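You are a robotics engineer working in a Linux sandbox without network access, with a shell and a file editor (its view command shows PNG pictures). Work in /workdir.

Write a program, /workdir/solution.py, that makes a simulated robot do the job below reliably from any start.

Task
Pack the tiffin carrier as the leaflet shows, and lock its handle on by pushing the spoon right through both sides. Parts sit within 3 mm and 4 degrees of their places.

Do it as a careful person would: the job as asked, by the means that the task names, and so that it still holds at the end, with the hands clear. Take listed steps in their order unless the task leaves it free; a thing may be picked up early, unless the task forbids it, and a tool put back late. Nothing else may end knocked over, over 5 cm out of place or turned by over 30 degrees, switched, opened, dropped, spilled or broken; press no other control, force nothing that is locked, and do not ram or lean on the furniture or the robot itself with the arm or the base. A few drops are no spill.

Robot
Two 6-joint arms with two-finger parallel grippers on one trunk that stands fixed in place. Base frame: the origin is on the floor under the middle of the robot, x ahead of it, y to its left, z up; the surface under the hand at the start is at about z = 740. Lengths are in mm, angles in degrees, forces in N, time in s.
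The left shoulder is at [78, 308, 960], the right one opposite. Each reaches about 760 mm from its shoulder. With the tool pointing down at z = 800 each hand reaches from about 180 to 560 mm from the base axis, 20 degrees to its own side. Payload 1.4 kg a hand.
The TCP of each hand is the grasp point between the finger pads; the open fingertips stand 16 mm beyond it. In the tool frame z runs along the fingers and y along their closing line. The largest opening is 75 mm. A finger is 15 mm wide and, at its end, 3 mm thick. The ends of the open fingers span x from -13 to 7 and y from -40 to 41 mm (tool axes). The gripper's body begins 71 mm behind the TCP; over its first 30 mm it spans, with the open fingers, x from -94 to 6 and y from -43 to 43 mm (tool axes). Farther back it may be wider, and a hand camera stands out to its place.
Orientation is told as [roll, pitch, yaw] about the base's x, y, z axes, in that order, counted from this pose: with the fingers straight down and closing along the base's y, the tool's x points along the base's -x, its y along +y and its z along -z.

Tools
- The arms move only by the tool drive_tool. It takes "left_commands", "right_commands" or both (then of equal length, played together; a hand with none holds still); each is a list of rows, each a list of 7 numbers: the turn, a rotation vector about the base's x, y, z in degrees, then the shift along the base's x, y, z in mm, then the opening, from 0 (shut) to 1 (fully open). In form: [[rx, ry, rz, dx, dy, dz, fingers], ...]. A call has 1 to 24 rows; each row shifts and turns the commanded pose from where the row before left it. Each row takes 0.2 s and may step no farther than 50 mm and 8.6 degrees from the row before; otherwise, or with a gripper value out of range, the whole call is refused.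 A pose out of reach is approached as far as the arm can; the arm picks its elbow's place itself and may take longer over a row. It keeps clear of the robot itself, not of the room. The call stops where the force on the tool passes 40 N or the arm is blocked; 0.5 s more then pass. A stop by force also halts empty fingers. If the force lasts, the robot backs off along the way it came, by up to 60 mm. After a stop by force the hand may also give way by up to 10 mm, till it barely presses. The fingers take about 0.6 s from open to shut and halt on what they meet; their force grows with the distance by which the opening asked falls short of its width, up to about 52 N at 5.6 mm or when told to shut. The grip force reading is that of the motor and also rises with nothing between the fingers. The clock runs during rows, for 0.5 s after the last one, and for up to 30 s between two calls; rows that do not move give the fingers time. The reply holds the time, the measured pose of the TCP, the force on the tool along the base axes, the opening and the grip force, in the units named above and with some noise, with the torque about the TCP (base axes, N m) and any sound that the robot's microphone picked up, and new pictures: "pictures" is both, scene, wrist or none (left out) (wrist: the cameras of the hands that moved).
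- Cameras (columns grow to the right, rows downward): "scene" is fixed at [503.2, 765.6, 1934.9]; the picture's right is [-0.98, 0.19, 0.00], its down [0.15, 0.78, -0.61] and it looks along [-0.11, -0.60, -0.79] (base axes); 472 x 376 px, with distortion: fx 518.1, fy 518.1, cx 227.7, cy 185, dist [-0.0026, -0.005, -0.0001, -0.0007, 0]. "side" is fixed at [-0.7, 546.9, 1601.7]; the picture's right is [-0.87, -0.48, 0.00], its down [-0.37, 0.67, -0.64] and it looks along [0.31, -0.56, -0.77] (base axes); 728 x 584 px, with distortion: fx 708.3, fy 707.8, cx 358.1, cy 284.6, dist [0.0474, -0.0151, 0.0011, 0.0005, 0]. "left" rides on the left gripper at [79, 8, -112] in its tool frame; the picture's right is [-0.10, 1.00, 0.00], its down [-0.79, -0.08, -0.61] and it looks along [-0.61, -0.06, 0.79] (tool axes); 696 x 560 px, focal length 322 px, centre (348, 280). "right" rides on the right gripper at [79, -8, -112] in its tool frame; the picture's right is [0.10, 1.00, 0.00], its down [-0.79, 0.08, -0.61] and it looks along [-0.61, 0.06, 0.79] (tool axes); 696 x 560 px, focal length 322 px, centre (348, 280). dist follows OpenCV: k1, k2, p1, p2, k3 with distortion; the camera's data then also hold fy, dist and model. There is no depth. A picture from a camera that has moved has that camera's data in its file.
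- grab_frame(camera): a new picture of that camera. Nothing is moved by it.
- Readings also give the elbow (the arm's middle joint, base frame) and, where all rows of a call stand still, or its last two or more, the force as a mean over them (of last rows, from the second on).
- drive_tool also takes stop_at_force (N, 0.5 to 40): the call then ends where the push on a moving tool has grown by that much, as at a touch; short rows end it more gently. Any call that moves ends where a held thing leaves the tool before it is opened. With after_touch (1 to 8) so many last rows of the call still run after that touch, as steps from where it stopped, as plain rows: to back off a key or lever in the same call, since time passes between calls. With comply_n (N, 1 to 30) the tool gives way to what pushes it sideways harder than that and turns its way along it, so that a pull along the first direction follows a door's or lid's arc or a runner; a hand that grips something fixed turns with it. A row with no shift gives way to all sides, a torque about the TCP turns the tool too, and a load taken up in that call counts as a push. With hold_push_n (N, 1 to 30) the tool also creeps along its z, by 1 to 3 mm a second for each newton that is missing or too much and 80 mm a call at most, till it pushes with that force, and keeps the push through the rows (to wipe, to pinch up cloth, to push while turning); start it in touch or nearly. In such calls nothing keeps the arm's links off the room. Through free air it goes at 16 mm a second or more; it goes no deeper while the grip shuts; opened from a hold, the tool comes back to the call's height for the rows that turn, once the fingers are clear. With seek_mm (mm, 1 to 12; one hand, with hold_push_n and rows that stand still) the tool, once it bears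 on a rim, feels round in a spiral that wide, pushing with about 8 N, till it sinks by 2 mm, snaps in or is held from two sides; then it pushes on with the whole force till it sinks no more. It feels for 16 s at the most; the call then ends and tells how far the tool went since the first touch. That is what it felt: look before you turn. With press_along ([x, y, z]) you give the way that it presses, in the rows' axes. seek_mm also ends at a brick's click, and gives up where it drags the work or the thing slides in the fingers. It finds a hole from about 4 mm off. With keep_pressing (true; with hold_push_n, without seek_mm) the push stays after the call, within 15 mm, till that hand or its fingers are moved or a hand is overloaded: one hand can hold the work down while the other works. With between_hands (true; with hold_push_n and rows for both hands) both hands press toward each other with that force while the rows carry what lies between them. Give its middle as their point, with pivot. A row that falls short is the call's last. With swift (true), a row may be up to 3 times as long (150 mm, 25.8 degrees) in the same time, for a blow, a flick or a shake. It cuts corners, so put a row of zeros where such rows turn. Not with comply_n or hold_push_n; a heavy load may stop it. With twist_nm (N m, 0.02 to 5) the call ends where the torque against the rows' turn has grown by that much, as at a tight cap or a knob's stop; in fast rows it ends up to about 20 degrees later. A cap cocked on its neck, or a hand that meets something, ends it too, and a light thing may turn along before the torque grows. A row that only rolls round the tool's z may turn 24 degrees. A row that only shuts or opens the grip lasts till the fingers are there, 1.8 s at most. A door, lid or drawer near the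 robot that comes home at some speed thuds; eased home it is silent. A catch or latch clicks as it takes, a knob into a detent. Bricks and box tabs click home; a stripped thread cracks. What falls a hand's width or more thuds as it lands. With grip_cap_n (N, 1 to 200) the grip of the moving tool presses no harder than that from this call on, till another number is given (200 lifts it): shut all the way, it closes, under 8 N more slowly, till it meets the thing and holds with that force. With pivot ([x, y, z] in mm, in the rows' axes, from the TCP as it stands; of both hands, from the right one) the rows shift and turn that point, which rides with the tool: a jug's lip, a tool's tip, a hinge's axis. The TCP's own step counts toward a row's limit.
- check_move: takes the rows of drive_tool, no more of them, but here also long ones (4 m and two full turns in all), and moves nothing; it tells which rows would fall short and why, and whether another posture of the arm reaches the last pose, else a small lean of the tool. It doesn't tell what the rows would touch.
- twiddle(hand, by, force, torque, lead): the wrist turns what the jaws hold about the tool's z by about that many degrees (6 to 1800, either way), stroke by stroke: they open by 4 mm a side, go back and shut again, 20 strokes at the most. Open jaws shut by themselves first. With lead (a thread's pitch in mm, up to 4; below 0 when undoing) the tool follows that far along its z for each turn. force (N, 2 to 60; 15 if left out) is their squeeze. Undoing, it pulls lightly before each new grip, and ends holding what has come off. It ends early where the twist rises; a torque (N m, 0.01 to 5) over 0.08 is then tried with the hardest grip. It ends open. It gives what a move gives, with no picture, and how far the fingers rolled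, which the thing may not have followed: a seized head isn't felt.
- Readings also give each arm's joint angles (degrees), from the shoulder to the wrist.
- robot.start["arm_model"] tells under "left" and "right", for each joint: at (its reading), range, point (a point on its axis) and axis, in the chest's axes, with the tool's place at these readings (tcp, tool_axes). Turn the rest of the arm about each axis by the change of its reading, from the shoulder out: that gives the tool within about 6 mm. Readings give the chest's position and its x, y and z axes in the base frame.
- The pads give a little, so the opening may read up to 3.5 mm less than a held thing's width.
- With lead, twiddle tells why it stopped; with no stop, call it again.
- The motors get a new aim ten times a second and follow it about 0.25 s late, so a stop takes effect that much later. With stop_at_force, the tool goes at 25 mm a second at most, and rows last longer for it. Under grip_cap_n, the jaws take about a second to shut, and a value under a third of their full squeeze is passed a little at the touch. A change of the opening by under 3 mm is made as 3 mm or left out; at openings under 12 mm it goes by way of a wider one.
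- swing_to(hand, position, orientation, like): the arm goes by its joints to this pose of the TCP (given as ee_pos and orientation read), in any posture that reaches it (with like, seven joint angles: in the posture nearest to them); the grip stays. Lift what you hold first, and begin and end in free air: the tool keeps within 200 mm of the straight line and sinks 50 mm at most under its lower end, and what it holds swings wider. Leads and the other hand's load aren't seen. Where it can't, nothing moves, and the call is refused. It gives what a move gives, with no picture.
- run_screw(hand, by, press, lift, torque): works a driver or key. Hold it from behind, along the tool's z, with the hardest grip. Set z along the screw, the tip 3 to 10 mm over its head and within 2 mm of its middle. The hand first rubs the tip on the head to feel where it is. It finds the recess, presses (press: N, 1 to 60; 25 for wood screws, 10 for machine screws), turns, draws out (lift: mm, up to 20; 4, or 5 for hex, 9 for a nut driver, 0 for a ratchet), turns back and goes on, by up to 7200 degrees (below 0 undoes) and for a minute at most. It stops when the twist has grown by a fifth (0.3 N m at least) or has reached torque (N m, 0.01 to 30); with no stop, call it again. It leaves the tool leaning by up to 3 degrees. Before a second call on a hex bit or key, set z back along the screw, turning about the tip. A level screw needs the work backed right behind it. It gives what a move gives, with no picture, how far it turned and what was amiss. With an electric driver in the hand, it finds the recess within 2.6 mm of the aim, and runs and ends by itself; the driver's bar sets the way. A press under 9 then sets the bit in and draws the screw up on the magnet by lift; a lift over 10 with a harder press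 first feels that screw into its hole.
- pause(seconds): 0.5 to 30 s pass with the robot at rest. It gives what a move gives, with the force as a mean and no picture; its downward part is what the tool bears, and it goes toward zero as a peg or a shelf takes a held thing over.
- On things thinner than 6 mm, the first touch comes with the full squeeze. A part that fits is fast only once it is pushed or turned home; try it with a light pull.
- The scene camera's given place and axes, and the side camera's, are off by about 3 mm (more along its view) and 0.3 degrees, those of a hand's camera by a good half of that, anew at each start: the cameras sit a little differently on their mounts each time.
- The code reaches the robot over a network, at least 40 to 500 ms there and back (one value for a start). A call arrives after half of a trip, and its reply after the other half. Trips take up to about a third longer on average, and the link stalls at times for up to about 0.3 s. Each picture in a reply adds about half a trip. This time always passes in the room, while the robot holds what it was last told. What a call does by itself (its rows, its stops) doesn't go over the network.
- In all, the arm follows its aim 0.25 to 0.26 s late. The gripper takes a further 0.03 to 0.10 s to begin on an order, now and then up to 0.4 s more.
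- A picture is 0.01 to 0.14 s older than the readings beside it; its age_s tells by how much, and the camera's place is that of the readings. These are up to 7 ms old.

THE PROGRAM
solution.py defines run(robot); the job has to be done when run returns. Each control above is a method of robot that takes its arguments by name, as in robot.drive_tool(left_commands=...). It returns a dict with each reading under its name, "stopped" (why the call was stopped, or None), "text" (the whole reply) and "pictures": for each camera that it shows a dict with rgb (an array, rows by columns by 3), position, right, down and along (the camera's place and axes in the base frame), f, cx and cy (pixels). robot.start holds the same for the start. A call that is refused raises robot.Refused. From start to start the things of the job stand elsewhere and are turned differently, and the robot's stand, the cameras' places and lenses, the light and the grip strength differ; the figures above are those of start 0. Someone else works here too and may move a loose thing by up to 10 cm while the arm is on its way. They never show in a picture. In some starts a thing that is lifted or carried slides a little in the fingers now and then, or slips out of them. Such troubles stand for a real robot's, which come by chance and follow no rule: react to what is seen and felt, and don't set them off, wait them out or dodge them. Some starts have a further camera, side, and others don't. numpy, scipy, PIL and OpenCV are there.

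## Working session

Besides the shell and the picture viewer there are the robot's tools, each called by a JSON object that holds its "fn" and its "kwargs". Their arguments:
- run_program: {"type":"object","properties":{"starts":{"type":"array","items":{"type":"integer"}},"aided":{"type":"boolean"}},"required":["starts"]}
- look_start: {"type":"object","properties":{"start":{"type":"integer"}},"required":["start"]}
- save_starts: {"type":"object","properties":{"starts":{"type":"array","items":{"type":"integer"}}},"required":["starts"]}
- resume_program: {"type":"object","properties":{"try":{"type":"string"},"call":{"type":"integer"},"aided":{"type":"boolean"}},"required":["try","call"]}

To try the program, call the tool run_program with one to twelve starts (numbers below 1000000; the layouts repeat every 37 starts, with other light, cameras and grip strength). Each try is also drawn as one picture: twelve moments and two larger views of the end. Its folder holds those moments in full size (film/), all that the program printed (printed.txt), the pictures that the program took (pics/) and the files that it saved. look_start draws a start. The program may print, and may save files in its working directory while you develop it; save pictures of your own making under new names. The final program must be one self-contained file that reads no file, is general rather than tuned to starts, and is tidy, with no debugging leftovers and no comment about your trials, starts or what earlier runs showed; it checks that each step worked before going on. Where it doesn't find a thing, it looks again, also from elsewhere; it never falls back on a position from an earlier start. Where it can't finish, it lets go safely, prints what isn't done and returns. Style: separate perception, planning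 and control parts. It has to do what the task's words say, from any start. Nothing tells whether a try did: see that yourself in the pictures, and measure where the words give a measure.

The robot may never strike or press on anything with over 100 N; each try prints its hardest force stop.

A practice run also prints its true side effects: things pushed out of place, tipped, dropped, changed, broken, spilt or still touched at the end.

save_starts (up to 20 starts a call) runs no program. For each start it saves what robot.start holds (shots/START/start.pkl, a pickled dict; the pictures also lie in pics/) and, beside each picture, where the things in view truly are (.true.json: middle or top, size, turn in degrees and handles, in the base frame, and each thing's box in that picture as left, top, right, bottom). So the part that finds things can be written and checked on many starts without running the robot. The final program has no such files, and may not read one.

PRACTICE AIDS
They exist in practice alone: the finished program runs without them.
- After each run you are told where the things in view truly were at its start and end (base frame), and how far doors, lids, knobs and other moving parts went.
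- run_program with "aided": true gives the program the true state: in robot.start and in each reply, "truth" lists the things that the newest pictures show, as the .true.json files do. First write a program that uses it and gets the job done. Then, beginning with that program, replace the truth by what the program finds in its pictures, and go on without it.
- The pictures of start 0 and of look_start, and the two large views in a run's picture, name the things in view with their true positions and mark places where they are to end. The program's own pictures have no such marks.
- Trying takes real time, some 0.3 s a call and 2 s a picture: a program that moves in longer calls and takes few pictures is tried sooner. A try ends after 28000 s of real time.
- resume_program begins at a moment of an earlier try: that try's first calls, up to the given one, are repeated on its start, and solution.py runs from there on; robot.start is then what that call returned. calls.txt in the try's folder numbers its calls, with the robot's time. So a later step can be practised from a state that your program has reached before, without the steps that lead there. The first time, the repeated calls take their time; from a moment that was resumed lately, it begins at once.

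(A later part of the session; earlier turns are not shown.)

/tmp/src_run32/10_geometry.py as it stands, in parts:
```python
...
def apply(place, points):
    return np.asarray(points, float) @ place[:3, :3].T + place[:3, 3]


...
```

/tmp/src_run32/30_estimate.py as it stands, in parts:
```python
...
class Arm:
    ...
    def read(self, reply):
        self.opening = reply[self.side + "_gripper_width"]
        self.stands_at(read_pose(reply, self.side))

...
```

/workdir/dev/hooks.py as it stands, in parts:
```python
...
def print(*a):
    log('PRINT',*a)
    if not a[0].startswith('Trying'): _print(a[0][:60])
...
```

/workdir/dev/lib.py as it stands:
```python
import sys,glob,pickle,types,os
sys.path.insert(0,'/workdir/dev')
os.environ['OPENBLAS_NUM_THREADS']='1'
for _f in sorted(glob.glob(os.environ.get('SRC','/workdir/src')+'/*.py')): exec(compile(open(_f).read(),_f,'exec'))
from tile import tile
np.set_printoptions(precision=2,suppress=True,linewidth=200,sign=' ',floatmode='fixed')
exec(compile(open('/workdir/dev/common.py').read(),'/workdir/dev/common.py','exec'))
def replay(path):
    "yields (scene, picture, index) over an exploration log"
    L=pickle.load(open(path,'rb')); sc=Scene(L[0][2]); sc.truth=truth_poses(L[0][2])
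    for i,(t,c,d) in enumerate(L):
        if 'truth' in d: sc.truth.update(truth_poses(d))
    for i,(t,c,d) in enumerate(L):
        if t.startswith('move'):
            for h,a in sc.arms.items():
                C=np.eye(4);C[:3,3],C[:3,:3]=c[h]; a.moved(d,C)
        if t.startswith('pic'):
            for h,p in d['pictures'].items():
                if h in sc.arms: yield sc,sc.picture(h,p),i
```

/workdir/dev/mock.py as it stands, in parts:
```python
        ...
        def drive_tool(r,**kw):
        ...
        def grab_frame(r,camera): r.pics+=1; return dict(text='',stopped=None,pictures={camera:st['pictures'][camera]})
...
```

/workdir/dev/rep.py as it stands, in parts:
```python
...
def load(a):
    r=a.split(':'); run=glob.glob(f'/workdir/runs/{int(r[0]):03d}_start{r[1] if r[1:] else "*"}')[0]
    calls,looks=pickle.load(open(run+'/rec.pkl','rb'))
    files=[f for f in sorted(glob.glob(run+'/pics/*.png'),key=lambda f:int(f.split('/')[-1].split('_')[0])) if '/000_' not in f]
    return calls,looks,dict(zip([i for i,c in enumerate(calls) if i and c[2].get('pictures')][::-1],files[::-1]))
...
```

```bash
cd /workdir && awk '$2>560 && $2<880' runs/034_start179/calls.txt | awk '{printf "%s:%s:%s ", $1,$2,substr($4,1,2)}'; echo; ls runs/034_start179/pics | grep png | tr '\n' ' ' | cut -c1-3500; cat dev/tile.py
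```

```text
238:561.2:dr 239:561.7:gr 240:566.7:dr 241:571.0:dr 242:575.3:dr 243:579.5:dr 244:583.5:dr 245:587.7:dr 246:591.8:dr 247:596.0:dr 248:596.5:gr 249:601.1:dr 250:605.3:dr 251:609.4:dr 252:613.5:dr 253:617.6:dr 254:621.8:dr 255:625.9:dr 256:630.0:dr 257:630.4:gr 258:635.3:dr 259:639.4:dr 260:643.5:dr 261:647.6:dr 262:651.7:dr 263:655.9:dr 264:660.0:dr 265:660.4:gr 266:662.3:dr 267:664.8:dr 268:665.2:gr 269:667.4:dr 270:671.0:dr 271:671.4:gr 272:673.6:dr 273:677.3:dr 274:677.8:gr 275:680.1:dr 276:680.5:gr 277:685.4:dr 278:689.4:dr 279:691.1:dr 280:691.5:gr 281:695.5:dr 282:699.4:dr 283:701.2:dr 284:702.8:dr 285:703.2:gr 286:707.6:dr 287:708.1:gr 288:713.3:dr 289:716.9:dr 290:720.4:dr 291:720.7:gr 292:725.0:dr 293:728.5:dr 294:728.9:gr 295:733.1:dr 296:737.0:dr 297:740.9:dr 298:741.3:gr 299:743.4:dr 300:745.9:dr 301:746.3:gr 302:748.5:dr 303:752.1:dr 304:752.5:gr 305:754.7:dr 306:758.6:dr 307:759.0:gr 308:761.3:dr 309:761.7:gr 310:763.9:dr 311:764.4:gr 312:768.7:dr 313:772.4:dr 314:774.0:dr 315:775.5:dr 316:775.9:gr 317:780.5:dr 318:784.3:dr 319:788.0:dr 320:788.4:gr 321:793.8:dr 322:797.6:dr 323:801.3:dr 324:801.8:gr 325:805.9:dr 326:806.3:gr 327:808.3:dr 328:810.8:dr 329:811.2:gr 330:813.4:dr 331:816.9:dr 332:817.4:gr 333:819.6:dr 334:825.1:dr 335:830.4:dr 336:830.8:gr 337:832.8:dr 338:833.3:gr 339:835.2:dr 340:835.7:gr 341:839.9:dr 342:841.4:dr 343:843.2:dr 344:843.6:gr 345:846.6:dr 346:847.7:sw 347:848.8:sw 348:850.5:dr 349:853.6:dr 350:854.0:gr 351:856.9:dr 352:857.3:gr 353:860.9:dr 354:861.3:gr 355:866.0:dr 356:868.9:dr 357:869.3:gr 358:872.1:dr 359:872.5:gr 360:876.4:dr 361:876.8:gr 
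000_left.png 000_right.png 000_scene.png 000_side.png 003_right.png 006_right.png 009_right.png 013_left.png 015_left.png 018_left.png 023_right.png 026_right.png 028_right.png 036_right.png 039_right.png 043_right.png 046_right.png 050_right.png 054_right.png 056_right.png 060_right.png 070_right.png 072_right.png 075_right.png 077_right.png 080_right.png 084_left.png 086_left.png 089_left.png 093_right.png 096_right.png 099_right.png 101_right.png 104_right.png 110_right.png 115_right.png 118_right.png 123_right.png 125_right.png 130_right.png 132_right.png 134_right.png 141_right.png 144_right.png 148_right.png 151_right.png 153_right.png 156_right.png 162_right.png 167_right.png 170_right.png 175_right.png 179_right.png 181_right.png 184_right.png 189_right.png 191_right.png 196_right.png 198_right.png 200_right.png 202_right.png 207_right.png 209_right.png 211_right.png 216_right.png 219_right.png 222_right.png 227_right.png 229_right.png 233_right.png 239_right.png 241_right.png 245_right.png 247_right.png 249_right.png 253_right.png 256_right.png 259_right.png 263_right.png 265_right.png 267_right.png 273_right.png 276_right.png 279_right.png 282_right.png 292_right.png 302_right.png 311_right.png 314_right.png 317_right.png 320_right.png 322_right.png 327_right.png 332_right.png 334_right.png 338_right.png 342_right.png 346_right.png 349_right.png 352_right.png 355_right.png 357_right.png 360_right.png 365_right.png 369_right.png 373_right.png 376_right.png 379_right.png 382_right.png 386_right.png 388_right.png 390_right.png 394_right.png 401_right.png 403_right.png 405_right.png 408_left.png 410_left.png 412_left.png 414_right.png 417_right.png 420_right.png 422_right.png 425_left.png 427_left.png 429_left.png 431_right.png 434_right.png 436_right.png 438_right.png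 442_left.png 444_left.png 446_left.png 448_right.png 451_right.png 453_right.png 455_right.png 458_left.png 460_left.png 463_left.png 465_right.png 468_right.png 470_right.png 472_right.png 475_left.png 477_left.png 479_left.png 481_right.png 485_right.png 487_right.png 489_right.png 492_left.png 494_left.png 496_left.png 498_right.png 501_right.png 503_right.png 505_right.png 509_left.png 511_left.png 513_left.png 515_right.png 518_right.png 520_right.png 522_right.png 525_left.png 527_left.png 529_left.png 531_right.png 535_right.png 537_right.png 539_right.png 542_left.png 544_left.png 546_left.png 548_right.png 
import sys,cv2,numpy as np
def tile(files,out,cols,w=None,labels=None):
    ims=[cv2.imread(f) if isinstance(f,str) else f for f in files]
    if w is None: w=ims[0].shape[1]
    h=int(ims[0].shape[0]*w/ims[0].shape[1])
    o=[]
    for i,m in enumerate(ims):
        m=cv2.resize(m,(w,h),interpolation=cv2.INTER_AREA if w<m.shape[1] else cv2.INTER_CUBIC)
        if labels: cv2.putText(m,str(labels[i]),(4,16),0,0.5,(0,255,255),1)
        o.append(m)
    while len(o)%cols: o.append(np.zeros_like(o[0]))
    cv2.imwrite(out,np.vstack([np.hstack(o[i:i+cols]) for i in range(0,len(o),cols)]))
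if __name__=='__main__':
    out,cols,w=sys.argv[1],int(sys.argv[2]),int(sys.argv[3])
    fs=sys.argv[4:]
    tile(fs,out,cols,w,['/'.join(f.replace('pics/','').split('/')[-2:])[:-4] for f in fs])
```

```bash
cd /workdir/runs/034_start179/pics && python3 /workdir/dev/tile.py /tmp/t.png 3 560 382_right.png 386_right.png 388_right.png 390_right.png 394_right.png 401_right.png 403_right.png 405_right.png 414_right.png; for n in 390 394 401; do python3 -c "
import json;d=json.load(open('${n}_right.json'));print(d['position'],d['along'])"; done
```

```text
[328.6, -320.7, 829.5] [-0.0432, -0.9498, -0.3101]
[330.2, -319.8, 857.1] [-0.0435, -0.9492, -0.3118]
[172.7, -294.9, 1102.4] [0.7315, 0.0639, -0.6789]
```

View /tmp/t.png

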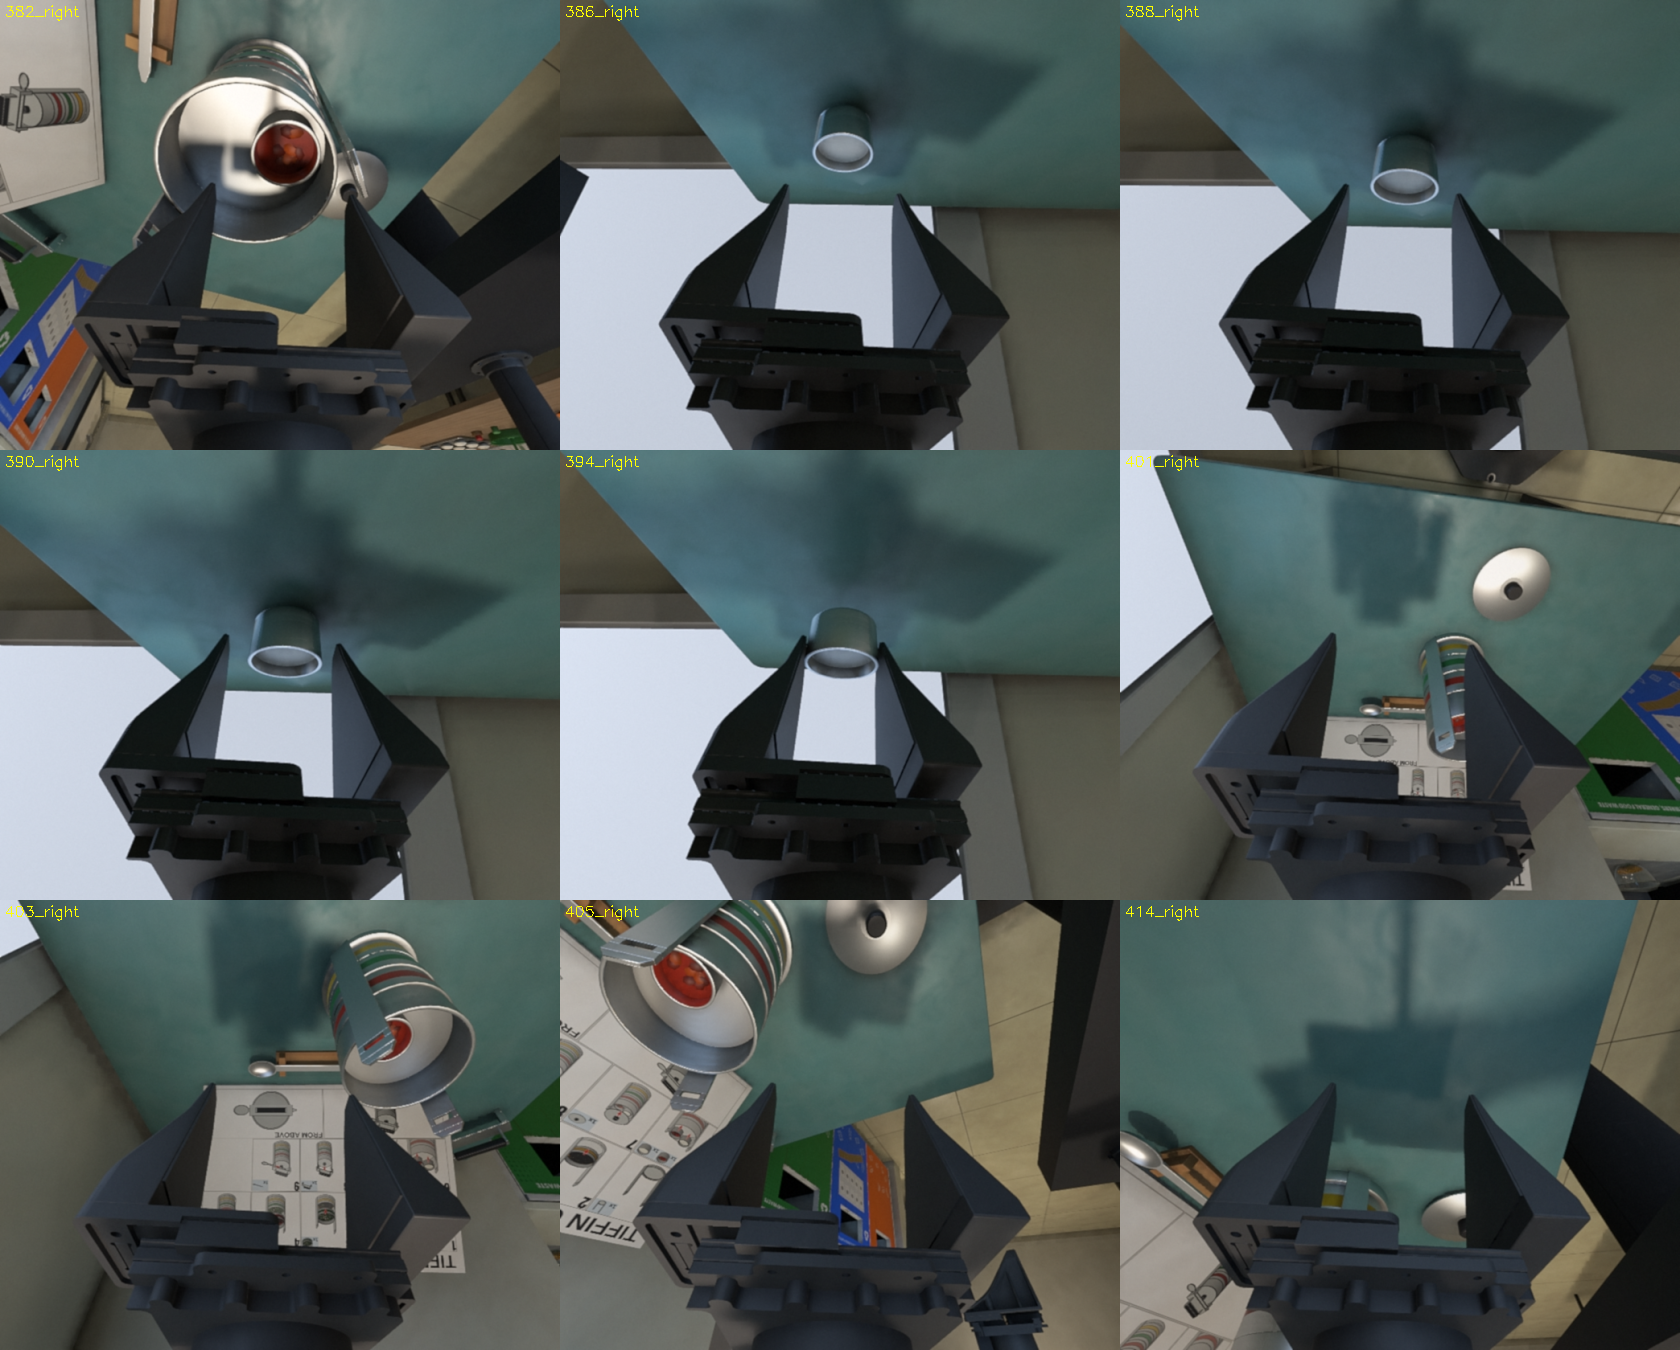

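```bash
cd /workdir && cp solution.py dev/final_run34.py && cp -r src dev/src_run34 && cat > solution.py <<'E'
def run(robot):
    print(robot.start["text"][:1200])
    for k in range(5):
        for cam in ("scene","right") if k==0 else ("side",):
            r=robot.grab_frame(camera=cam)
            print(r.get("time"),cam,[t for t in r.get("truth",[]) if 'curd' in str(t)])
E
```

```text
(no output)
```

{"fn": "resume_program", "kwargs": {"try": "034_start179", "call": 345, "aided": true}}

```text
start 179: the program ran to its end; ended at 850 s after 6 calls; force stops 0; side effects: tf curd on the floor; picture: runs/035_start179/film.png
truly, at the start (base frame, mm): tiffin frame middle [460.0, -122.0, 846.0], turned -73.0 degrees; rice tin middle [292.0, 62.0, 762.0], turned -78.0 degrees; spinach tin middle [317.0, -285.0, 762.0], turned -107.0 degrees; bean tin middle [455.0, 40.0, 762.0], turned 102.0 degrees; empty tin middle [474.0, -331.0, 762.0], turned -93.0 degrees; curd cup middle [326.0, -447.0, 753.0], turned 30.0 degrees; pickle cup middle [466.0, -474.0, 753.0], turned 162.0 degrees; tiffin lid middle [312.0, -130.0, 753.0], turned -88.0 degrees; tiffin handle middle [718.0, 96.0, 774.0], turned 134.0 degrees; locking spoon middle [572.0, -249.0, 760.0], turned -87.0 degrees; spoon rest middle [571.0, -236.0, 750.0], turned -87.0 degrees
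truly, at the end (base frame, mm): tiffin frame middle [453.0, -183.0, 846.0], turned -131.0 degrees; rice tin middle [454.0, -183.0, 770.0], turned -93.0 degrees; spinach tin middle [453.0, -183.0, 809.0], turned -126.0 degrees; bean tin middle [454.0, -183.0, 848.0], turned 45.0 degrees; empty tin middle [454.0, -184.0, 887.0], turned -50.0 degrees; curd cup middle [-1063.0, -529.0, 13.0], turned 122.0 degrees; pickle cup middle [438.0, -201.0, 885.0], turned -173.0 degrees; tiffin lid middle [312.0, -130.0, 753.0], turned -88.0 degrees; tiffin handle middle [718.0, 96.0, 774.0], turned 134.0 degrees; locking spoon middle [572.0, -249.0, 760.0], turned -87.0 degrees; spoon rest middle [571.0, -236.0, 750.0], turned -87.0 degrees; tiffin leaflet middle [716.0, -209.0, 873.0], turned -87.0 degrees
time: 846.6
left_ee_pos: [275.1, 335.2, 1001.7]
left_orientation: [0.1, -2.9, 2.2]
left_contact_force: [0.5, 0.2, -0.3]
left_torque: [0.01, 0.02, 0.0]
left_gripper_width: 75.0
left_grasp_force: 0.0
left_joint angles: [-8.2, -4.8, 0.0, 103.8, 78.1, 89.8, -6.1]
left_elbow: [58.0, 299.9, 1223.0]
right_ee_pos: [339.8, -351.4, 876.6]
right_orientation: [5.5, -35.0, -65.8]
right_contact_force: [1.0, -1.2, 0.9]
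right_torque: [0.0, 0.0, -0.02]
right_gripper_width: 0.0
right_grasp_force: 41.1
right_joint angles: [-1.0, -6.6, 0.0, 137.8, 26.8, 118.5, 57.4]
right_elbow: [49.1, -299.9, 1221.9]
right joints allow a turn about the tool's z of: [60.0, -190.0]
chest position: [-0.0, 0.0, 960.0]
chest axes: [[1.0, 0.0, 0.0], [0.0, 1.0, 0.0], [0.0, 0.0, 1.0]]
heard: thud
stopped in row 6 (right hand): the held thing left the tool; the commanded pose is now the measured one
None scene [{'name': 'curd cup', 'centre': [-815.0, -299.0, 61.0], 'size': [43.0, 43.0, 26.0], 'yaw': -55.0, 'tilt': 96, 'foot_top_z': [33.0, 89.0]}]
None right [{'name': 'curd cup', 'centre': [-1019.0, -542.0, 20.0], 'size': [43.0, 43.0, 26.0], 'yaw': 103.0, 'tilt': 25, 'foot_top_z': [-4.0, 45.0]}]
None side [{'name': 'curd cup', 'centre': [-1063.0, -529.0, 13.0], 'size': [43.0, 43.0, 26.0], 'yaw': 122.0, 'tilt': 0, 'foot_top_z': [0.0, 26.0]}]
None side [{'name': 'curd cup', 'centre': [-1063.0, -529.0, 13.0], 'size': [43.0, 43.0, 26.0], 'yaw': 122.0, 'tilt': 0, 'foot_top_z': [0.0, 26.0]}]
None side [{'name': 'curd cup', 'centre': [-1063.0, -529.0, 13.0], 'size': [43.0, 43.0, 26.0], 'yaw': 122.0, 'tilt': 0, 'foot_top_z': [0.0, 26.0]}]
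None side [{'name': 'curd cup', 'centre': [-1063.0, -529.0, 13.0], 'size': [43.0, 43.0, 26.0], 'yaw': 122.0, 'tilt': 0, 'foot_top_z': [0.0, 26.0]}]
```

```bash
cd /workdir && cp dev/final_run34.py solution.py && cat dev/slips.py; cat dev/hooks.py; cat dev/common.py; cat dev/ov; ls runs | sed 's/_start.*//' | uniq -c | tail -22
```

```text
from lib import *
for r in sorted(glob.glob('../runs/'+sys.argv[1]+'_*')):
    if not os.path.exists(r+'/rec.pkl'): continue
    calls,_=pickle.load(open(r+'/rec.pkl','rb')); o=[]; t0=0; n=0
    for i,(k,kw,d) in enumerate(calls):
        if k!='drive_tool': continue
        h=list(kw)[0][:-9]; rows=np.array(kw[h+'_commands'])
        if len(rows)==2 and rows[0,6]==0 and abs(rows[:,:6]).max()<1e-3: t0=d['time']; z0=d[h+'_ee_pos'][2]; n+=1; i0=i
        if 'left the tool' in d['text']: o.append(f"{i}:#{n} +{i-i0} {d['time']-t0:.1f}s dz{d[h+'_ee_pos'][2]-z0:.0f}")
    print(r[9:].replace('_start',':'),n,'|',*o)

# ---- development only ----
import pickle, time, traceback, os
_LOG=open('log.txt','w',buffering=1)
np.set_printoptions(precision=1,suppress=True,linewidth=250,sign=' ',floatmode='fixed')
_print=print
def log(*a): _print(f'{_R.n:3d}',*a,file=_LOG)
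def six(E): return np.r_[E[:3,3],turn_of(E)]
class _Rec:
    def __init__(s,r):
        s.r=r; s.start=r.start; s.Refused=r.Refused; s.n=0; s.truth={}; s.raw={}; s.last=dict(r.start); s.calls=[('start',{},r.start)]; s.note(r.start); s.looks=[]
    def note(s,d):
        s.truth.update(truth_poses(d)); s.raw.update({NAMES.get(t['name'],t['name']):t for t in d.get('truth',[])}); s.last.update(d)
    def __getattr__(s,k):
        def f(**kw):
            d=getattr(s.r,k)(**kw); s.n+=1; s.note(d); s.calls.append((k,kw,{a:({c:{x:y for x,y in p.items() if x!='rgb'} for c,p in b.items()} if a=='pictures' else b) for a,b in d.items()}))
            t=d['text'].split('time:')[0].strip()
            if k!='grab_frame' and (t or d['stopped']): log('TEXT',t[:300],d['stopped'])
            for a in d:
                if 'sound' in a or 'hear' in a: log('SOUND',d[a])
            return d
        return f
_observe=Scene.observe
def _obs(self,pic,*a,**k):
    m=_observe(self,pic,*a,**k)
    log('look',pic.arm.side[0],*[f'{k[:4]}{"?"*self.things[k].missing} {v*100:.0f}' for k,v in m.items() if v is not None])
    _R.looks.append(dict(n=_R.n,side=pic.arm.side,cam=pic.camera.place,tool=pic.arm.place,opening=pic.arm.opening,merits=m,things={n:t.place for n,t in self.things.items() if t.found},raw=dict(_R.raw)))
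    return m
Scene.observe=_obs
def _wrap(name):
    f=getattr(Hand,name)
    def g(self,goal,*a,**k):
        t0=time.process_time(); f(self,goal,*a,**k); T=self.arm.place
        log(name,self.side[0],goal[:3,3].round(),'err',T[:3,3]-goal[:3,3],turn_of(T@inverse(goal)),'F',_R.last[self.side+'_contact_force'],*([f'cpu {time.process_time()-t0:.1f}'] if time.process_time()-t0>1 else []))
    setattr(Hand,name,g)
for _n in ('slide','travel','ease'): _wrap(_n)
_sf=Hand.set_fingers
def _f(self,o,**k): _sf(self,o,**k); log('fingers',self.side[0],o,'->',self.arm.opening,_R.last[self.side+'_grasp_force'])
Hand.set_fingers=_f
def tr(n): t=_R.raw.get(n); return t and (n,t['centre'],t['yaw'],t['tilt'],t['foot_top_z'])
_plan=plan_carry
def plan_carry(sc,t,tg):
    t0=time.process_time(); p=_plan(sc,t,tg); z=p.grip[:3,2]
    log('PLAN',t.name,p.side,f'{p.cost:.0f}','direct' if p.target is tg else f'via {np.round(p.target.offset[:2])}','yaw',p.yaw,'tilt',round(np.arccos(-z[2])/DEG),'way',np.array(p.way[0]),f'cpu {time.process_time()-t0:.1f}'); return p
def rel(sc,t):
    "estimated and true pose of a thing's middle in the frame's axes"
    a,f,fr=_R.raw.get(t.name),_R.raw.get('frame'),sc.things['frame'].place
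    c=apply(inverse(fr)@t.place,(0,0,a['size'][2]/2 if a else 0)); s=f'{t.name[:6]} est {c} tilt {tilt_of(t.place):.1f}'
    if not(a and f): return s
    y=yaw_of(fr)+(f['yaw']-yaw_of(fr)+90)%180-90
    return s+f" true {apply(yawed(-y),np.array(a['centre'])-f['centre']+[0,0,106])} tilt {a['tilt']} z {np.array(a['foot_top_z'])-740}"+(f" yaw {(yaw_of(t.place)-yaw_of(fr)+90)%180-90:.1f}/{(a['yaw']-f['yaw']+90)%180-90}" if t.shape.symmetry else '')+f" fr {f['centre'][:2]} {f['yaw']}"+(f" FRAME TILT {f['tilt']}" if f['tilt'] else '')
_look=Hand.look
def _lk(self,*w,**k):
    try: return _look(self,*w,**k)
    finally:
        for t in [t for t in self.scene.things.values() if isinstance(t.parent,Arm)] or w[:1]: log('   ',rel(self.scene,t))
Hand.look=_lk
_sits=Job.sits
def _si(self,t,tol):
    if t.parent is not self.frame: return False
    ok=_sits(self,t,tol); log('SITS',ok,(inverse(self.targets[t.name].place())@t.place)[:3,3],rel(self.scene,t)); return ok
Job.sits=_si
_rattle=Hand.rattle
def _ra(self,goal,*a,**k):
    e=_rattle(self,goal,*a,**k); log('rattle',(e*100).round().astype(int),self.arm.place[:3,3]-goal[:3,3]); return e
Hand.rattle=_ra
_ps=plan_stand
def plan_stand(sc):
    t0=time.process_time(); m=_ps(sc); f=sc.things['frame'].place
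    log('STAND',f[:2,3].round(),round(yaw_of(f)),stand_costs(sc,f[None]),m and (m[0].name,np.round(m[1].offset[:2]),round(m[1].yaws[0])),f'cpu {time.process_time()-t0:.1f}'); return m
def print(*a):
    log('PRINT',*a)
    if not a[0].startswith('Trying'): _print(a[0][:60])
_pack=Job.pack
def _pk(self,t):
    _pack(self,t); log('DONE',t.name,'t',_R.last['time'])
    for h in self.hands.values(): h.robot=None
    dump(self,f'state{_R.n}.pkl')
    for h in self.hands.values(): h.robot=_R
Job.pack=_pk
_poses=Route.poses
def _rt(self):
    try: return _poses(self)
    except Trouble: log('NOROUTE',self.space.arm.side,self.ends.ravel(),'room',self.room,'gaps',self.end_gaps); raise
Route.poses=_rt
_search=Scene.search
def _se(self,pics,t,*a,**k):
    e=_search(self,pics,t,*a,**k)
    if _R.n>14: log('search',t.name,len(pics),f'{e:.2f}',t.place[:3,3].round(),round(yaw_of(t.place)),tr(t.name) if _R.n>15 else '')
    return e
Scene.search=_se
_EV=[]; _DEPTH=[0]
def _tok(a):
    if isinstance(a,Thing): return ('@t',a.name)
    if isinstance(a,Arm): return ('@a',a.side)
    if isinstance(a,Picture): return ('@p',getattr(a,'n',0))
    if isinstance(a,list): return [_tok(x) for x in a]
    return a
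def _event(cls,name):
    f=getattr(cls,name)
    def g(self,*a,**k):
        if not _DEPTH[0] and _R.n:
            _EV.append((_R.n,_tok(self) if cls is not Scene else None,name,[self.command,self.load,self.load_at] if name=='read' else [a[0]] if name=='picture' else _tok(list(a)),k))
        _DEPTH[0]+=1
        try: r=f(self,*a,**k)
        finally: _DEPTH[0]-=1
        if name=='picture': r.n=_R.n
        return r
    setattr(cls,name,g)
for _c,_ns in ((Scene,'picture take_bearings calibrate observe search keep measure_table gripped settled dropped track follow fit'),(Arm,'read'),(Body,'attach doubt turn restart'),(Thing,'lose')):
    for _n in _ns.split(): _event(_c,_n)
_run=run
def run(robot):
    global _R
    _R=_Rec(robot); t0=time.time()
    try: _run(_R)
    except BaseException: log(traceback.format_exc()); _print(traceback.format_exc().strip().split('\n')[-1][:200])
    finally:
        log('END sim',_R.last['time'],'real',round(time.time()-t0),'cpu',round(time.process_time()))
        pickle.dump((_R.calls,_R.looks),open('rec.pkl','wb')); pickle.dump((_EV,globals().get('STATE')),open('ev.pkl','wb'))
NAMES={'tiffin frame':'frame','tiffin lid':'lid','tiffin handle':'handle','locking spoon':'spoon','spoon rest':'rest','tiffin leaflet':'leaflet'}
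def truth_poses(d):
    return {NAMES.get(t['name'],t['name']):pose([*t['centre'][:2],t['foot_top_z'][0]],(0,0,t['yaw'])) for t in d.get('truth',[]) if NAMES.get(t['name'],t['name']) in SHAPES}
def overlay(sc,pic,names=None,box=None,k=2,gain=False):
    "picture with the visible outline samples; box=(cx,cy,half) in raw pixels"
    im=pic.rgb[...,::-1]
    x0=y0=0
    if box is not None:
        cx,cy,h=[int(v) for v in box]; x0,y0=cx-h,cy-h
        im=cv2.getRectSubPix(np.ascontiguousarray(im),(2*h,2*h),(cx-.5,cy-.5))
    else: im=im[:420]
    if gain:
        lo,hi=np.percentile(im,[0.2,99.5]); im=(np.clip((im-lo)/(hi-lo+1),0,1)**0.8*255).astype(np.uint8)
    im=cv2.resize(im,None,fx=k,fy=k,interpolation=cv2.INTER_CUBIC)
    for n,t in sc.things.items():
        if not t.found or (names and n not in names): continue
        P=apply(t.place,t.shape.outline[:,:3]); P=P[sc.visible(pic,P,t)]
        for u in (pic.project(apply(inverse(pic.camera.place),P))-[x0,y0]+.5)*k-.5:
            cv2.circle(im,tuple(int(v) for v in u*16),int(16*(1.0 if k<3 else 1.5)),(255,0,255),-1,cv2.LINE_AA,4)
    return np.ascontiguousarray(im[::-1,::-1])
def zoom(sc,pic,name,at=(0,0,20),mm=75,size=560,names=None):
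    X=apply(sc.things[name].seen_from(pic.camera)[0],at); u=pic.project(X); h=max(8,int(mm*pic.focal/max(X[2],30)))
    return overlay(sc,pic,names,(*np.clip(u,0,[695,559]),h),size/(2*h),True)
def gauge(sc,truth,names=('rice tin','spinach tin','bean tin','empty tin','lid','frame','pickle cup','curd cup')):
    "planar pose that takes the estimate to the truth"
    names=[n for n in names if sc.things[n].found and n in truth]
    if not names: return np.eye(4)
    a=np.array([sc.things[n].place[:2,3]@[1,1j] for n in names]); b=np.array([truth[n][:2,3]@[1,1j] for n in names]); w=np.ones(len(a))
    for _ in range(8):
        ma,mb=np.average(a,weights=w),np.average(b,weights=w); r=np.exp(1j*np.angle((w*(b-mb)*np.conj(a-ma)).sum())); t=mb-r*ma; w=1/(1+abs(r*a+t-b)**2)
    return pose((t.real,t.imag,0),(0,0,np.angle(r)/DEG))
def errors(sc,truth,G):
    o={}
    for n,t in sc.things.items():
        if t.found and n in truth:
            E=inverse(truth[n])@G@t.place; sy=t.shape.symmetry
            o[n]=f'{np.linalg.norm(E[:3,3]):.1f}'+(f'/{(yaw_of(E)+sy/2)%sy-sy/2:.0f}' if sy else '')
        else: o[n]='--'
    return o
def dump(job,path):
    import pickle
    sc=job.scene
    pickle.dump(dict(b=sc.belief.saved(),table=sc.table,th={n:(t.found,t.holder or (t.parent and 'frame')) for n,t in sc.things.items()},
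      arms={s:{k:getattr(a,k) for k in ('load','load_at','joints','command','opening','mount','torques','pull')} for s,a in sc.arms.items()},
      hands={s:dict(bias=h.bias,opening=h.opening) for s,h in job.hands.items()},
      start={k:({c:{x:y for x,y in p.items() if x!='rgb'} for c,p in v.items()} if k=='pictures' else v) for k,v in _R.start.items()}),open(path,'wb'))
def restore(sc,d):
    sc.belief.restore(d['b']); sc.table=d['table']
    for n,(f,p) in d['th'].items(): sc.things[n].found=f; sc.things[n].missing=not f; sc.things[n].parent=sc.arms.get(p) or sc.things.get(p)
    for s in sc.arms: vars(sc.arms[s]).update(d['arms'][s])
def resumed(robot):
    import pickle,base64,zlib
    d=pickle.loads(zlib.decompress(base64.b64decode(STATE))); robot.start=d['start']; robot.calls[0]=('start',{},d['start']); robot.last={**d['start'],**robot.last}; job=Job(robot)
    restore(job.scene,d)
    for s in job.hands: vars(job.hands[s]).update(d['hands'][s])
    return job
#!/bin/bash
for d in /workdir/runs/$(printf %03d $1)_start*; do echo -n "${d##*start}: "; grep -E "PRINT|SITS False|TEXT|NOROUTE" $d/log.txt | grep -v "carrier is packed" | sed -E 's/TEXT.*left the tool.*/SLIP/; s/PRINT (Trying again: )?(the )?//; s/SITS False \[[^]]*\] (....).*/!\1/; s/is not where it was./?/; /lost its hold/d' | cut -c1-60 | uniq | tr '\n' ';' | sed 's/  */ /g'; echo; done
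      3 014
      2 015
      2 016
      4 017
      2 018
      6 019
      8 020
     12 021
     12 022
      1 023
     12 024
      1 025
     12 026
      1 027
      1 028
      1 029
     12 030
     12 031
     12 032
     12 033
     12 034
      1 035
```

```bash
cd /workdir && cat > dev/slips2.py <<'E'
import glob,pickle,re,os,numpy as np
out=[]
for r in sorted(glob.glob('/workdir/runs/0*_start*')):
    if not os.path.exists(r+'/rec.pkl') or not os.path.exists(r+'/log.txt'): continue
    L=open(r+'/log.txt').read().split('\n')
    if not any('left the tool' in l for l in L): continue
    try: calls,_=pickle.load(open(r+'/rec.pkl','rb'))
    except Exception as e: continue
    name=None
    for k,l in enumerate(L):
        m=re.match(r'\s*(\d+) PLAN (.*?) (left|right) .*tilt (\d+)',l)
        if m: name,tilt=m[2],m[4]
        if 'TEXT' in l and 'left the tool' in l:
            n=int(l.split()[0]); kind,kw,d=calls[n]
            if kind!='drive_tool': continue
            h=list(kw)[0][:-9]; p=np.array(d[h+'_ee_pos']); f=''
            for l2 in L[k:k+150]:
                m=re.match(r'\s*\d+ search '+name+r' \d+ ([\d.]+) \[(.*?)\]',l2)
                if m and float(m[1])>0: q=np.array(m[2].split(),float); f=f'flew {np.linalg.norm(q[:2]-p[:2]):.0f} z{q[2]:.0f}'; break
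                if 'PLAN' in l2: f='(tracked)'; break
            out.append((name,f"{r[-13:].split('/')[-1].replace('_start',':')} {n} tilt {tilt} h {p[2]-740:.0f} {f}"))
for n in sorted({o[0] for o in out}):
    print(n, ' | '.join(o[1] for o in out if o[0]==n))
E
python3 dev/slips2.py
```

```text
bean tin 024:92 137 tilt 10 h 82 (tracked) | 026:120 109 tilt 10 h 80 (tracked) | 032:156 127 tilt 40 h 157 flew 80 z740 | 032:158 125 tilt 1 h 113 (tracked) | 032:162 151 tilt 1 h 118 (tracked)
curd cup 021:103 277 tilt 36 h 63 flew 21 z740 | 022:92 221 tilt 24 h 56 (tracked) | 022:92 236 tilt 24 h 57 (tracked) | 024:111 244 tilt 36 h 103 flew 68 z740 | 024:91 208 tilt 36 h 48 flew 16 z740 | 031:143 228 tilt 36 h 138 flew 108 z741 | 032:156 275 tilt 36 h 54 (tracked) | 032:160 245 tilt 29 h 140 flew 22 z740
empty tin 019:4 131 tilt 20 h 78 flew 33 z740 | 019:40 222 tilt 20 h 144 (tracked) | 019:44 117 tilt 20 h 155 (tracked) | 019:44 121 tilt 20 h 138 flew 72 z740 | 020:47 210 tilt 20 h 141 flew 19 z740 | 024:106 166 tilt 19 h 166 flew 52 z750 | 024:111 153 tilt 20 h 71 (tracked) | 024:92 184 tilt 20 h 76 (tracked) | 026:122 137 tilt 20 h 74 (tracked) | 026:127 140 tilt 20 h 73 (tracked) | 030:128 154 tilt 20 h 67 (tracked) | 033:165 157 tilt 19 h 150 flew 26 z740
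handle 021:102 408 tilt 40 h 155 flew 263 z740 | 022:92 628 tilt 40 h 120 (tracked) | 032:160 387 tilt 42 h 102 (tracked)
lid 030:130 280 tilt 27 h 64 (tracked) | 031:147 306 tilt 28 h 128 (tracked) | 032:158 370 tilt 28 h 120 (tracked) | 033:167 281 tilt 27 h 62 (tracked)
pickle cup 019:40 294 tilt 6 h 58 flew 23 z740 | 019:43 190 tilt 12 h 60 flew 9 z740 | 020:52 258 tilt 5 h 170 flew 53 z740 | 021:104 172 tilt 6 h 57 (tracked) | 033:172 189 tilt 6 h 59 (tracked) | 033:174 208 tilt 6 h 138 flew 65 z740
rice tin 021:92 33 tilt 40 h 144  | 022:91 51 tilt 10 h 117 (tracked) | 024:92 29 tilt 40 h 97 (tracked) | 026:123 47 tilt 10 h 77 (tracked) | 026:124 49 tilt 40 h 90 (tracked)
spinach tin 019:43 82 tilt 10 h 107 flew 52 z740 | 020:51 25 tilt 10 h 79 flew 47 z740 | 022:104 65 tilt 10 h 87 (tracked) | 022:109 88 tilt 10 h 122 flew 72 z740 | 033:174 82 tilt 10 h 74 (tracked)
spoon 022:106 543 tilt 18 h 213 flew 190 z744
```

```bash
cd /workdir && cat > dev/cup_test.py <<'E'
import numpy as np, os
from scipy.spatial.transform import Rotation as R
def run(robot):
    rng=np.random.default_rng(int.from_bytes(os.urandom(4),'little'))
    cap=CAP
    kw={} if cap is None else dict(grip_cap_n=cap)
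    r=robot.drive_tool(right_commands=[[0]*7]*2,**kw)
    w,f=r['right_gripper_width'],r['right_grasp_force']
    r=robot.drive_tool(right_commands=[[0,0,0,0,0,12,0]]*3+[[0]*7])
    p=np.array(r['right_ee_pos']); o=R.from_euler('xyz',r['right_orientation'],degrees=True)
    k=rng.uniform(5.0,6.0)
    d=(np.array([339.8,-351.4,876.6])+rng.normal(0,3,3)-p)/k
    t=(R.from_euler('xyz',[5.5,-35,-65.8],degrees=True)*o.inv()).as_rotvec(degrees=True)/k
    r=robot.drive_tool(right_commands=[[*t,*d,0]]*8)
    s=r['stopped']; q=r['right_ee_pos']
    robot.pause(seconds=3)
    print(cap,w,f,p,q,r['right_gripper_width'],s)
E
(echo "CAP=None"; cat dev/cup_test.py) > solution.py
```

```text
(no output)
```

{"fn": "resume_program", "kwargs": {"try": "034_start179", "call": 341}}

```text
start 179: the program ran to its end; ended at 850 s after 4 calls; force stops 0; side effects: tf curd is still touched; picture: runs/036_start179/film.png
truly, at the start (base frame, mm): tiffin frame middle [460.0, -122.0, 846.0], turned -73.0 degrees; rice tin middle [292.0, 62.0, 762.0], turned -78.0 degrees; spinach tin middle [317.0, -285.0, 762.0], turned -107.0 degrees; bean tin middle [455.0, 40.0, 762.0], turned 102.0 degrees; empty tin middle [474.0, -331.0, 762.0], turned -93.0 degrees; curd cup middle [326.0, -447.0, 753.0], turned 30.0 degrees; pickle cup middle [466.0, -474.0, 753.0], turned 162.0 degrees; tiffin lid middle [312.0, -130.0, 753.0], turned -88.0 degrees; tiffin handle middle [718.0, 96.0, 774.0], turned 134.0 degrees; locking spoon middle [572.0, -249.0, 760.0], turned -87.0 degrees; spoon rest middle [571.0, -236.0, 750.0], turned -87.0 degrees
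truly, at the end (base frame, mm): tiffin frame middle [453.0, -183.0, 846.0], turned -131.0 degrees; rice tin middle [454.0, -183.0, 770.0], turned -93.0 degrees; spinach tin middle [453.0, -183.0, 809.0], turned -126.0 degrees; bean tin middle [454.0, -183.0, 848.0], turned 45.0 degrees; empty tin middle [454.0, -184.0, 887.0], turned -50.0 degrees; curd cup middle [352.0, -334.0, 867.0], turned 84.0 degrees; pickle cup middle [438.0, -201.0, 885.0], turned -173.0 degrees; tiffin lid middle [312.0, -130.0, 753.0], turned -88.0 degrees; tiffin handle middle [718.0, 96.0, 774.0], turned 134.0 degrees; locking spoon middle [572.0, -249.0, 760.0], turned -87.0 degrees; spoon rest middle [571.0, -236.0, 750.0], turned -87.0 degrees; tiffin leaflet middle [716.0, -209.0, 873.0], turned -87.0 degrees
None 40.8 56.9 [ 320.  -448.3  811.3] [345.6, -324.0, 904.7] 40.0 None
```

{"fn": "resume_program", "kwargs": {"try": "034_start179", "call": 341}}

```text
start 179: the program ran to its end; ended at 850 s after 4 calls; force stops 0; side effects: tf curd is still touched; picture: runs/037_start179/film.png
truly, at the start (base frame, mm): tiffin frame middle [460.0, -122.0, 846.0], turned -73.0 degrees; rice tin middle [292.0, 62.0, 762.0], turned -78.0 degrees; spinach tin middle [317.0, -285.0, 762.0], turned -107.0 degrees; bean tin middle [455.0, 40.0, 762.0], turned 102.0 degrees; empty tin middle [474.0, -331.0, 762.0], turned -93.0 degrees; curd cup middle [326.0, -447.0, 753.0], turned 30.0 degrees; pickle cup middle [466.0, -474.0, 753.0], turned 162.0 degrees; tiffin lid middle [312.0, -130.0, 753.0], turned -88.0 degrees; tiffin handle middle [718.0, 96.0, 774.0], turned 134.0 degrees; locking spoon middle [572.0, -249.0, 760.0], turned -87.0 degrees; spoon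 rest middle [571.0, -236.0, 750.0], turned -87.0 degrees
truly, at the end (base frame, mm): tiffin frame middle [453.0, -183.0, 846.0], turned -131.0 degrees; rice tin middle [454.0, -183.0, 770.0], turned -93.0 degrees; spinach tin middle [453.0, -183.0, 809.0], turned -126.0 degrees; bean tin middle [454.0, -183.0, 848.0], turned 45.0 degrees; empty tin middle [454.0, -184.0, 887.0], turned -50.0 degrees; curd cup middle [357.0, -323.0, 872.0], turned 78.0 degrees; pickle cup middle [438.0, -201.0, 885.0], turned -173.0 degrees; tiffin lid middle [312.0, -130.0, 753.0], turned -88.0 degrees; tiffin handle middle [718.0, 96.0, 774.0], turned 134.0 degrees; locking spoon middle [572.0, -249.0, 760.0], turned -87.0 degrees; spoon rest middle [571.0, -236.0, 750.0], turned -87.0 degrees; tiffin leaflet middle [716.0, -209.0, 873.0], turned -87.0 degrees
None 40.8 56.9 [ 320.  -448.3  811.3] [351.7, -312.8, 902.6] 40.8 None
```

{"fn": "resume_program", "kwargs": {"try": "034_start179", "call": 341}}

```text
start 179: the program ran to its end; ended at 850 s after 4 calls; force stops 0; side effects: tf curd is still touched; picture: runs/038_start179/film.png
truly, at the start (base frame, mm): tiffin frame middle [460.0, -122.0, 846.0], turned -73.0 degrees; rice tin middle [292.0, 62.0, 762.0], turned -78.0 degrees; spinach tin middle [317.0, -285.0, 762.0], turned -107.0 degrees; bean tin middle [455.0, 40.0, 762.0], turned 102.0 degrees; empty tin middle [474.0, -331.0, 762.0], turned -93.0 degrees; curd cup middle [326.0, -447.0, 753.0], turned 30.0 degrees; pickle cup middle [466.0, -474.0, 753.0], turned 162.0 degrees; tiffin lid middle [312.0, -130.0, 753.0], turned -88.0 degrees; tiffin handle middle [718.0, 96.0, 774.0], turned 134.0 degrees; locking spoon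 middle [572.0, -249.0, 760.0], turned -87.0 degrees; spoon rest middle [571.0, -236.0, 750.0], turned -87.0 degrees
truly, at the end (base frame, mm): tiffin frame middle [453.0, -183.0, 846.0], turned -131.0 degrees; rice tin middle [454.0, -183.0, 770.0], turned -93.0 degrees; spinach tin middle [453.0, -183.0, 809.0], turned -126.0 degrees; bean tin middle [454.0, -183.0, 848.0], turned 45.0 degrees; empty tin middle [454.0, -184.0, 887.0], turned -50.0 degrees; curd cup middle [363.0, -300.0, 878.0], turned 85.0 degrees; pickle cup middle [438.0, -201.0, 885.0], turned -173.0 degrees; tiffin lid middle [312.0, -130.0, 753.0], turned -88.0 degrees; tiffin handle middle [718.0, 96.0, 774.0], turned 134.0 degrees; locking spoon middle [572.0, -249.0, 760.0], turned -87.0 degrees; spoon rest middle [571.0, -236.0, 750.0], turned -87.0 degrees; tiffin leaflet middle [716.0, -209.0, 873.0], turned -87.0 degrees
None 40.8 56.9 [ 319.3 -448.4  811.2] [356.1, -287.5, 909.0] 40.8 None
```

```bash
cd /workdir && cat > dev/cup_test.py <<'E'
import numpy as np, os, time
from scipy.spatial.transform import Rotation as R
def run(robot):
    rng=np.random.default_rng(int.from_bytes(os.urandom(4),'little'))
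    kw={} if CAP is None else dict(grip_cap_n=CAP)
    def rel(r):
        c=[t for t in robot.grab_frame(camera='right').get('truth',[]) if t['name']=='curd cup']
        if not c: return 'unseen'
        o=R.from_euler('xyz',r['right_orientation'],degrees=True)
        return (o.inv().apply(np.array(c[0]['centre'])-r['right_ee_pos']).round().astype(int).tolist(),c[0]['tilt'],r['right_gripper_width'])
    r=robot.drive_tool(right_commands=[[0]*7],**kw)
    p=np.array(r['right_ee_pos']); o=R.from_euler('xyz',r['right_orientation'],degrees=True)
    out=[rel(r),r['right_grasp_force']]
    k=5.3
    d=(np.array([339.8,-351.4,876.6])-p)/k
    t=(R.from_euler('xyz',[5.5,-35,-65.8],degrees=True)*o.inv()).as_rotvec(degrees=True)/k
    for i in range(12):
        s=(-1)**i
        r=robot.drive_tool(right_commands=[[*(s*t),*(s*d),0]]*7)
        if i%2 or r['stopped']: out.append(rel(r))
        if r['stopped']:
            out.append((i,r['right_ee_pos'])); robot.pause(seconds=3); break
    print(CAP,*out)
E
(echo "CAP=None"; cat dev/cup_test.py) > solution.py
```

```text
(no output)
```

{"fn": "resume_program", "kwargs": {"try": "034_start179", "call": 344, "aided": true}}

```text
start 179: the program ran to its end; ended at 877 s after 20 calls; force stops 0; side effects: tf curd is still touched; picture: runs/039_start179/film.png
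truly, at the start (base frame, mm): tiffin frame middle [460.0, -122.0, 846.0], turned -73.0 degrees; rice tin middle [292.0, 62.0, 762.0], turned -78.0 degrees; spinach tin middle [317.0, -285.0, 762.0], turned -107.0 degrees; bean tin middle [455.0, 40.0, 762.0], turned 102.0 degrees; empty tin middle [474.0, -331.0, 762.0], turned -93.0 degrees; curd cup middle [326.0, -447.0, 753.0], turned 30.0 degrees; pickle cup middle [466.0, -474.0, 753.0], turned 162.0 degrees; tiffin lid middle [312.0, -130.0, 753.0], turned -88.0 degrees; tiffin handle middle [718.0, 96.0, 774.0], turned 134.0 degrees; locking spoon middle [572.0, -249.0, 760.0], turned -87.0 degrees; spoon rest middle [571.0, -236.0, 750.0], turned -87.0 degrees
truly, at the end (base frame, mm): tiffin frame middle [453.0, -183.0, 846.0], turned -131.0 degrees; rice tin middle [454.0, -183.0, 770.0], turned -93.0 degrees; spinach tin middle [453.0, -183.0, 809.0], turned -126.0 degrees; bean tin middle [454.0, -183.0, 848.0], turned 45.0 degrees; empty tin middle [454.0, -184.0, 887.0], turned -50.0 degrees; curd cup middle [326.0, -444.0, 788.0], turned 31.0 degrees; pickle cup middle [438.0, -201.0, 885.0], turned -173.0 degrees; tiffin lid middle [312.0, -130.0, 753.0], turned -88.0 degrees; tiffin handle middle [718.0, 96.0, 774.0], turned 134.0 degrees; locking spoon middle [572.0, -249.0, 760.0], turned -87.0 degrees; spoon rest middle [571.0, -236.0, 750.0], turned -87.0 degrees; tiffin leaflet middle [716.0, -209.0, 873.0], turned -87.0 degrees
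None ([-18, -4, -22], 0, 40.8) 57.1 ([-18, -3, -21], 1, 40.8) ([-18, -3, -21], 1, 40.8) ([-18, -3, -21], 1, 40.8) ([-18, -3, -21], 1, 40.8) ([-18, -3, -21], 1, 40.8) ([-18, -3, -21], 1, 40.8)
```

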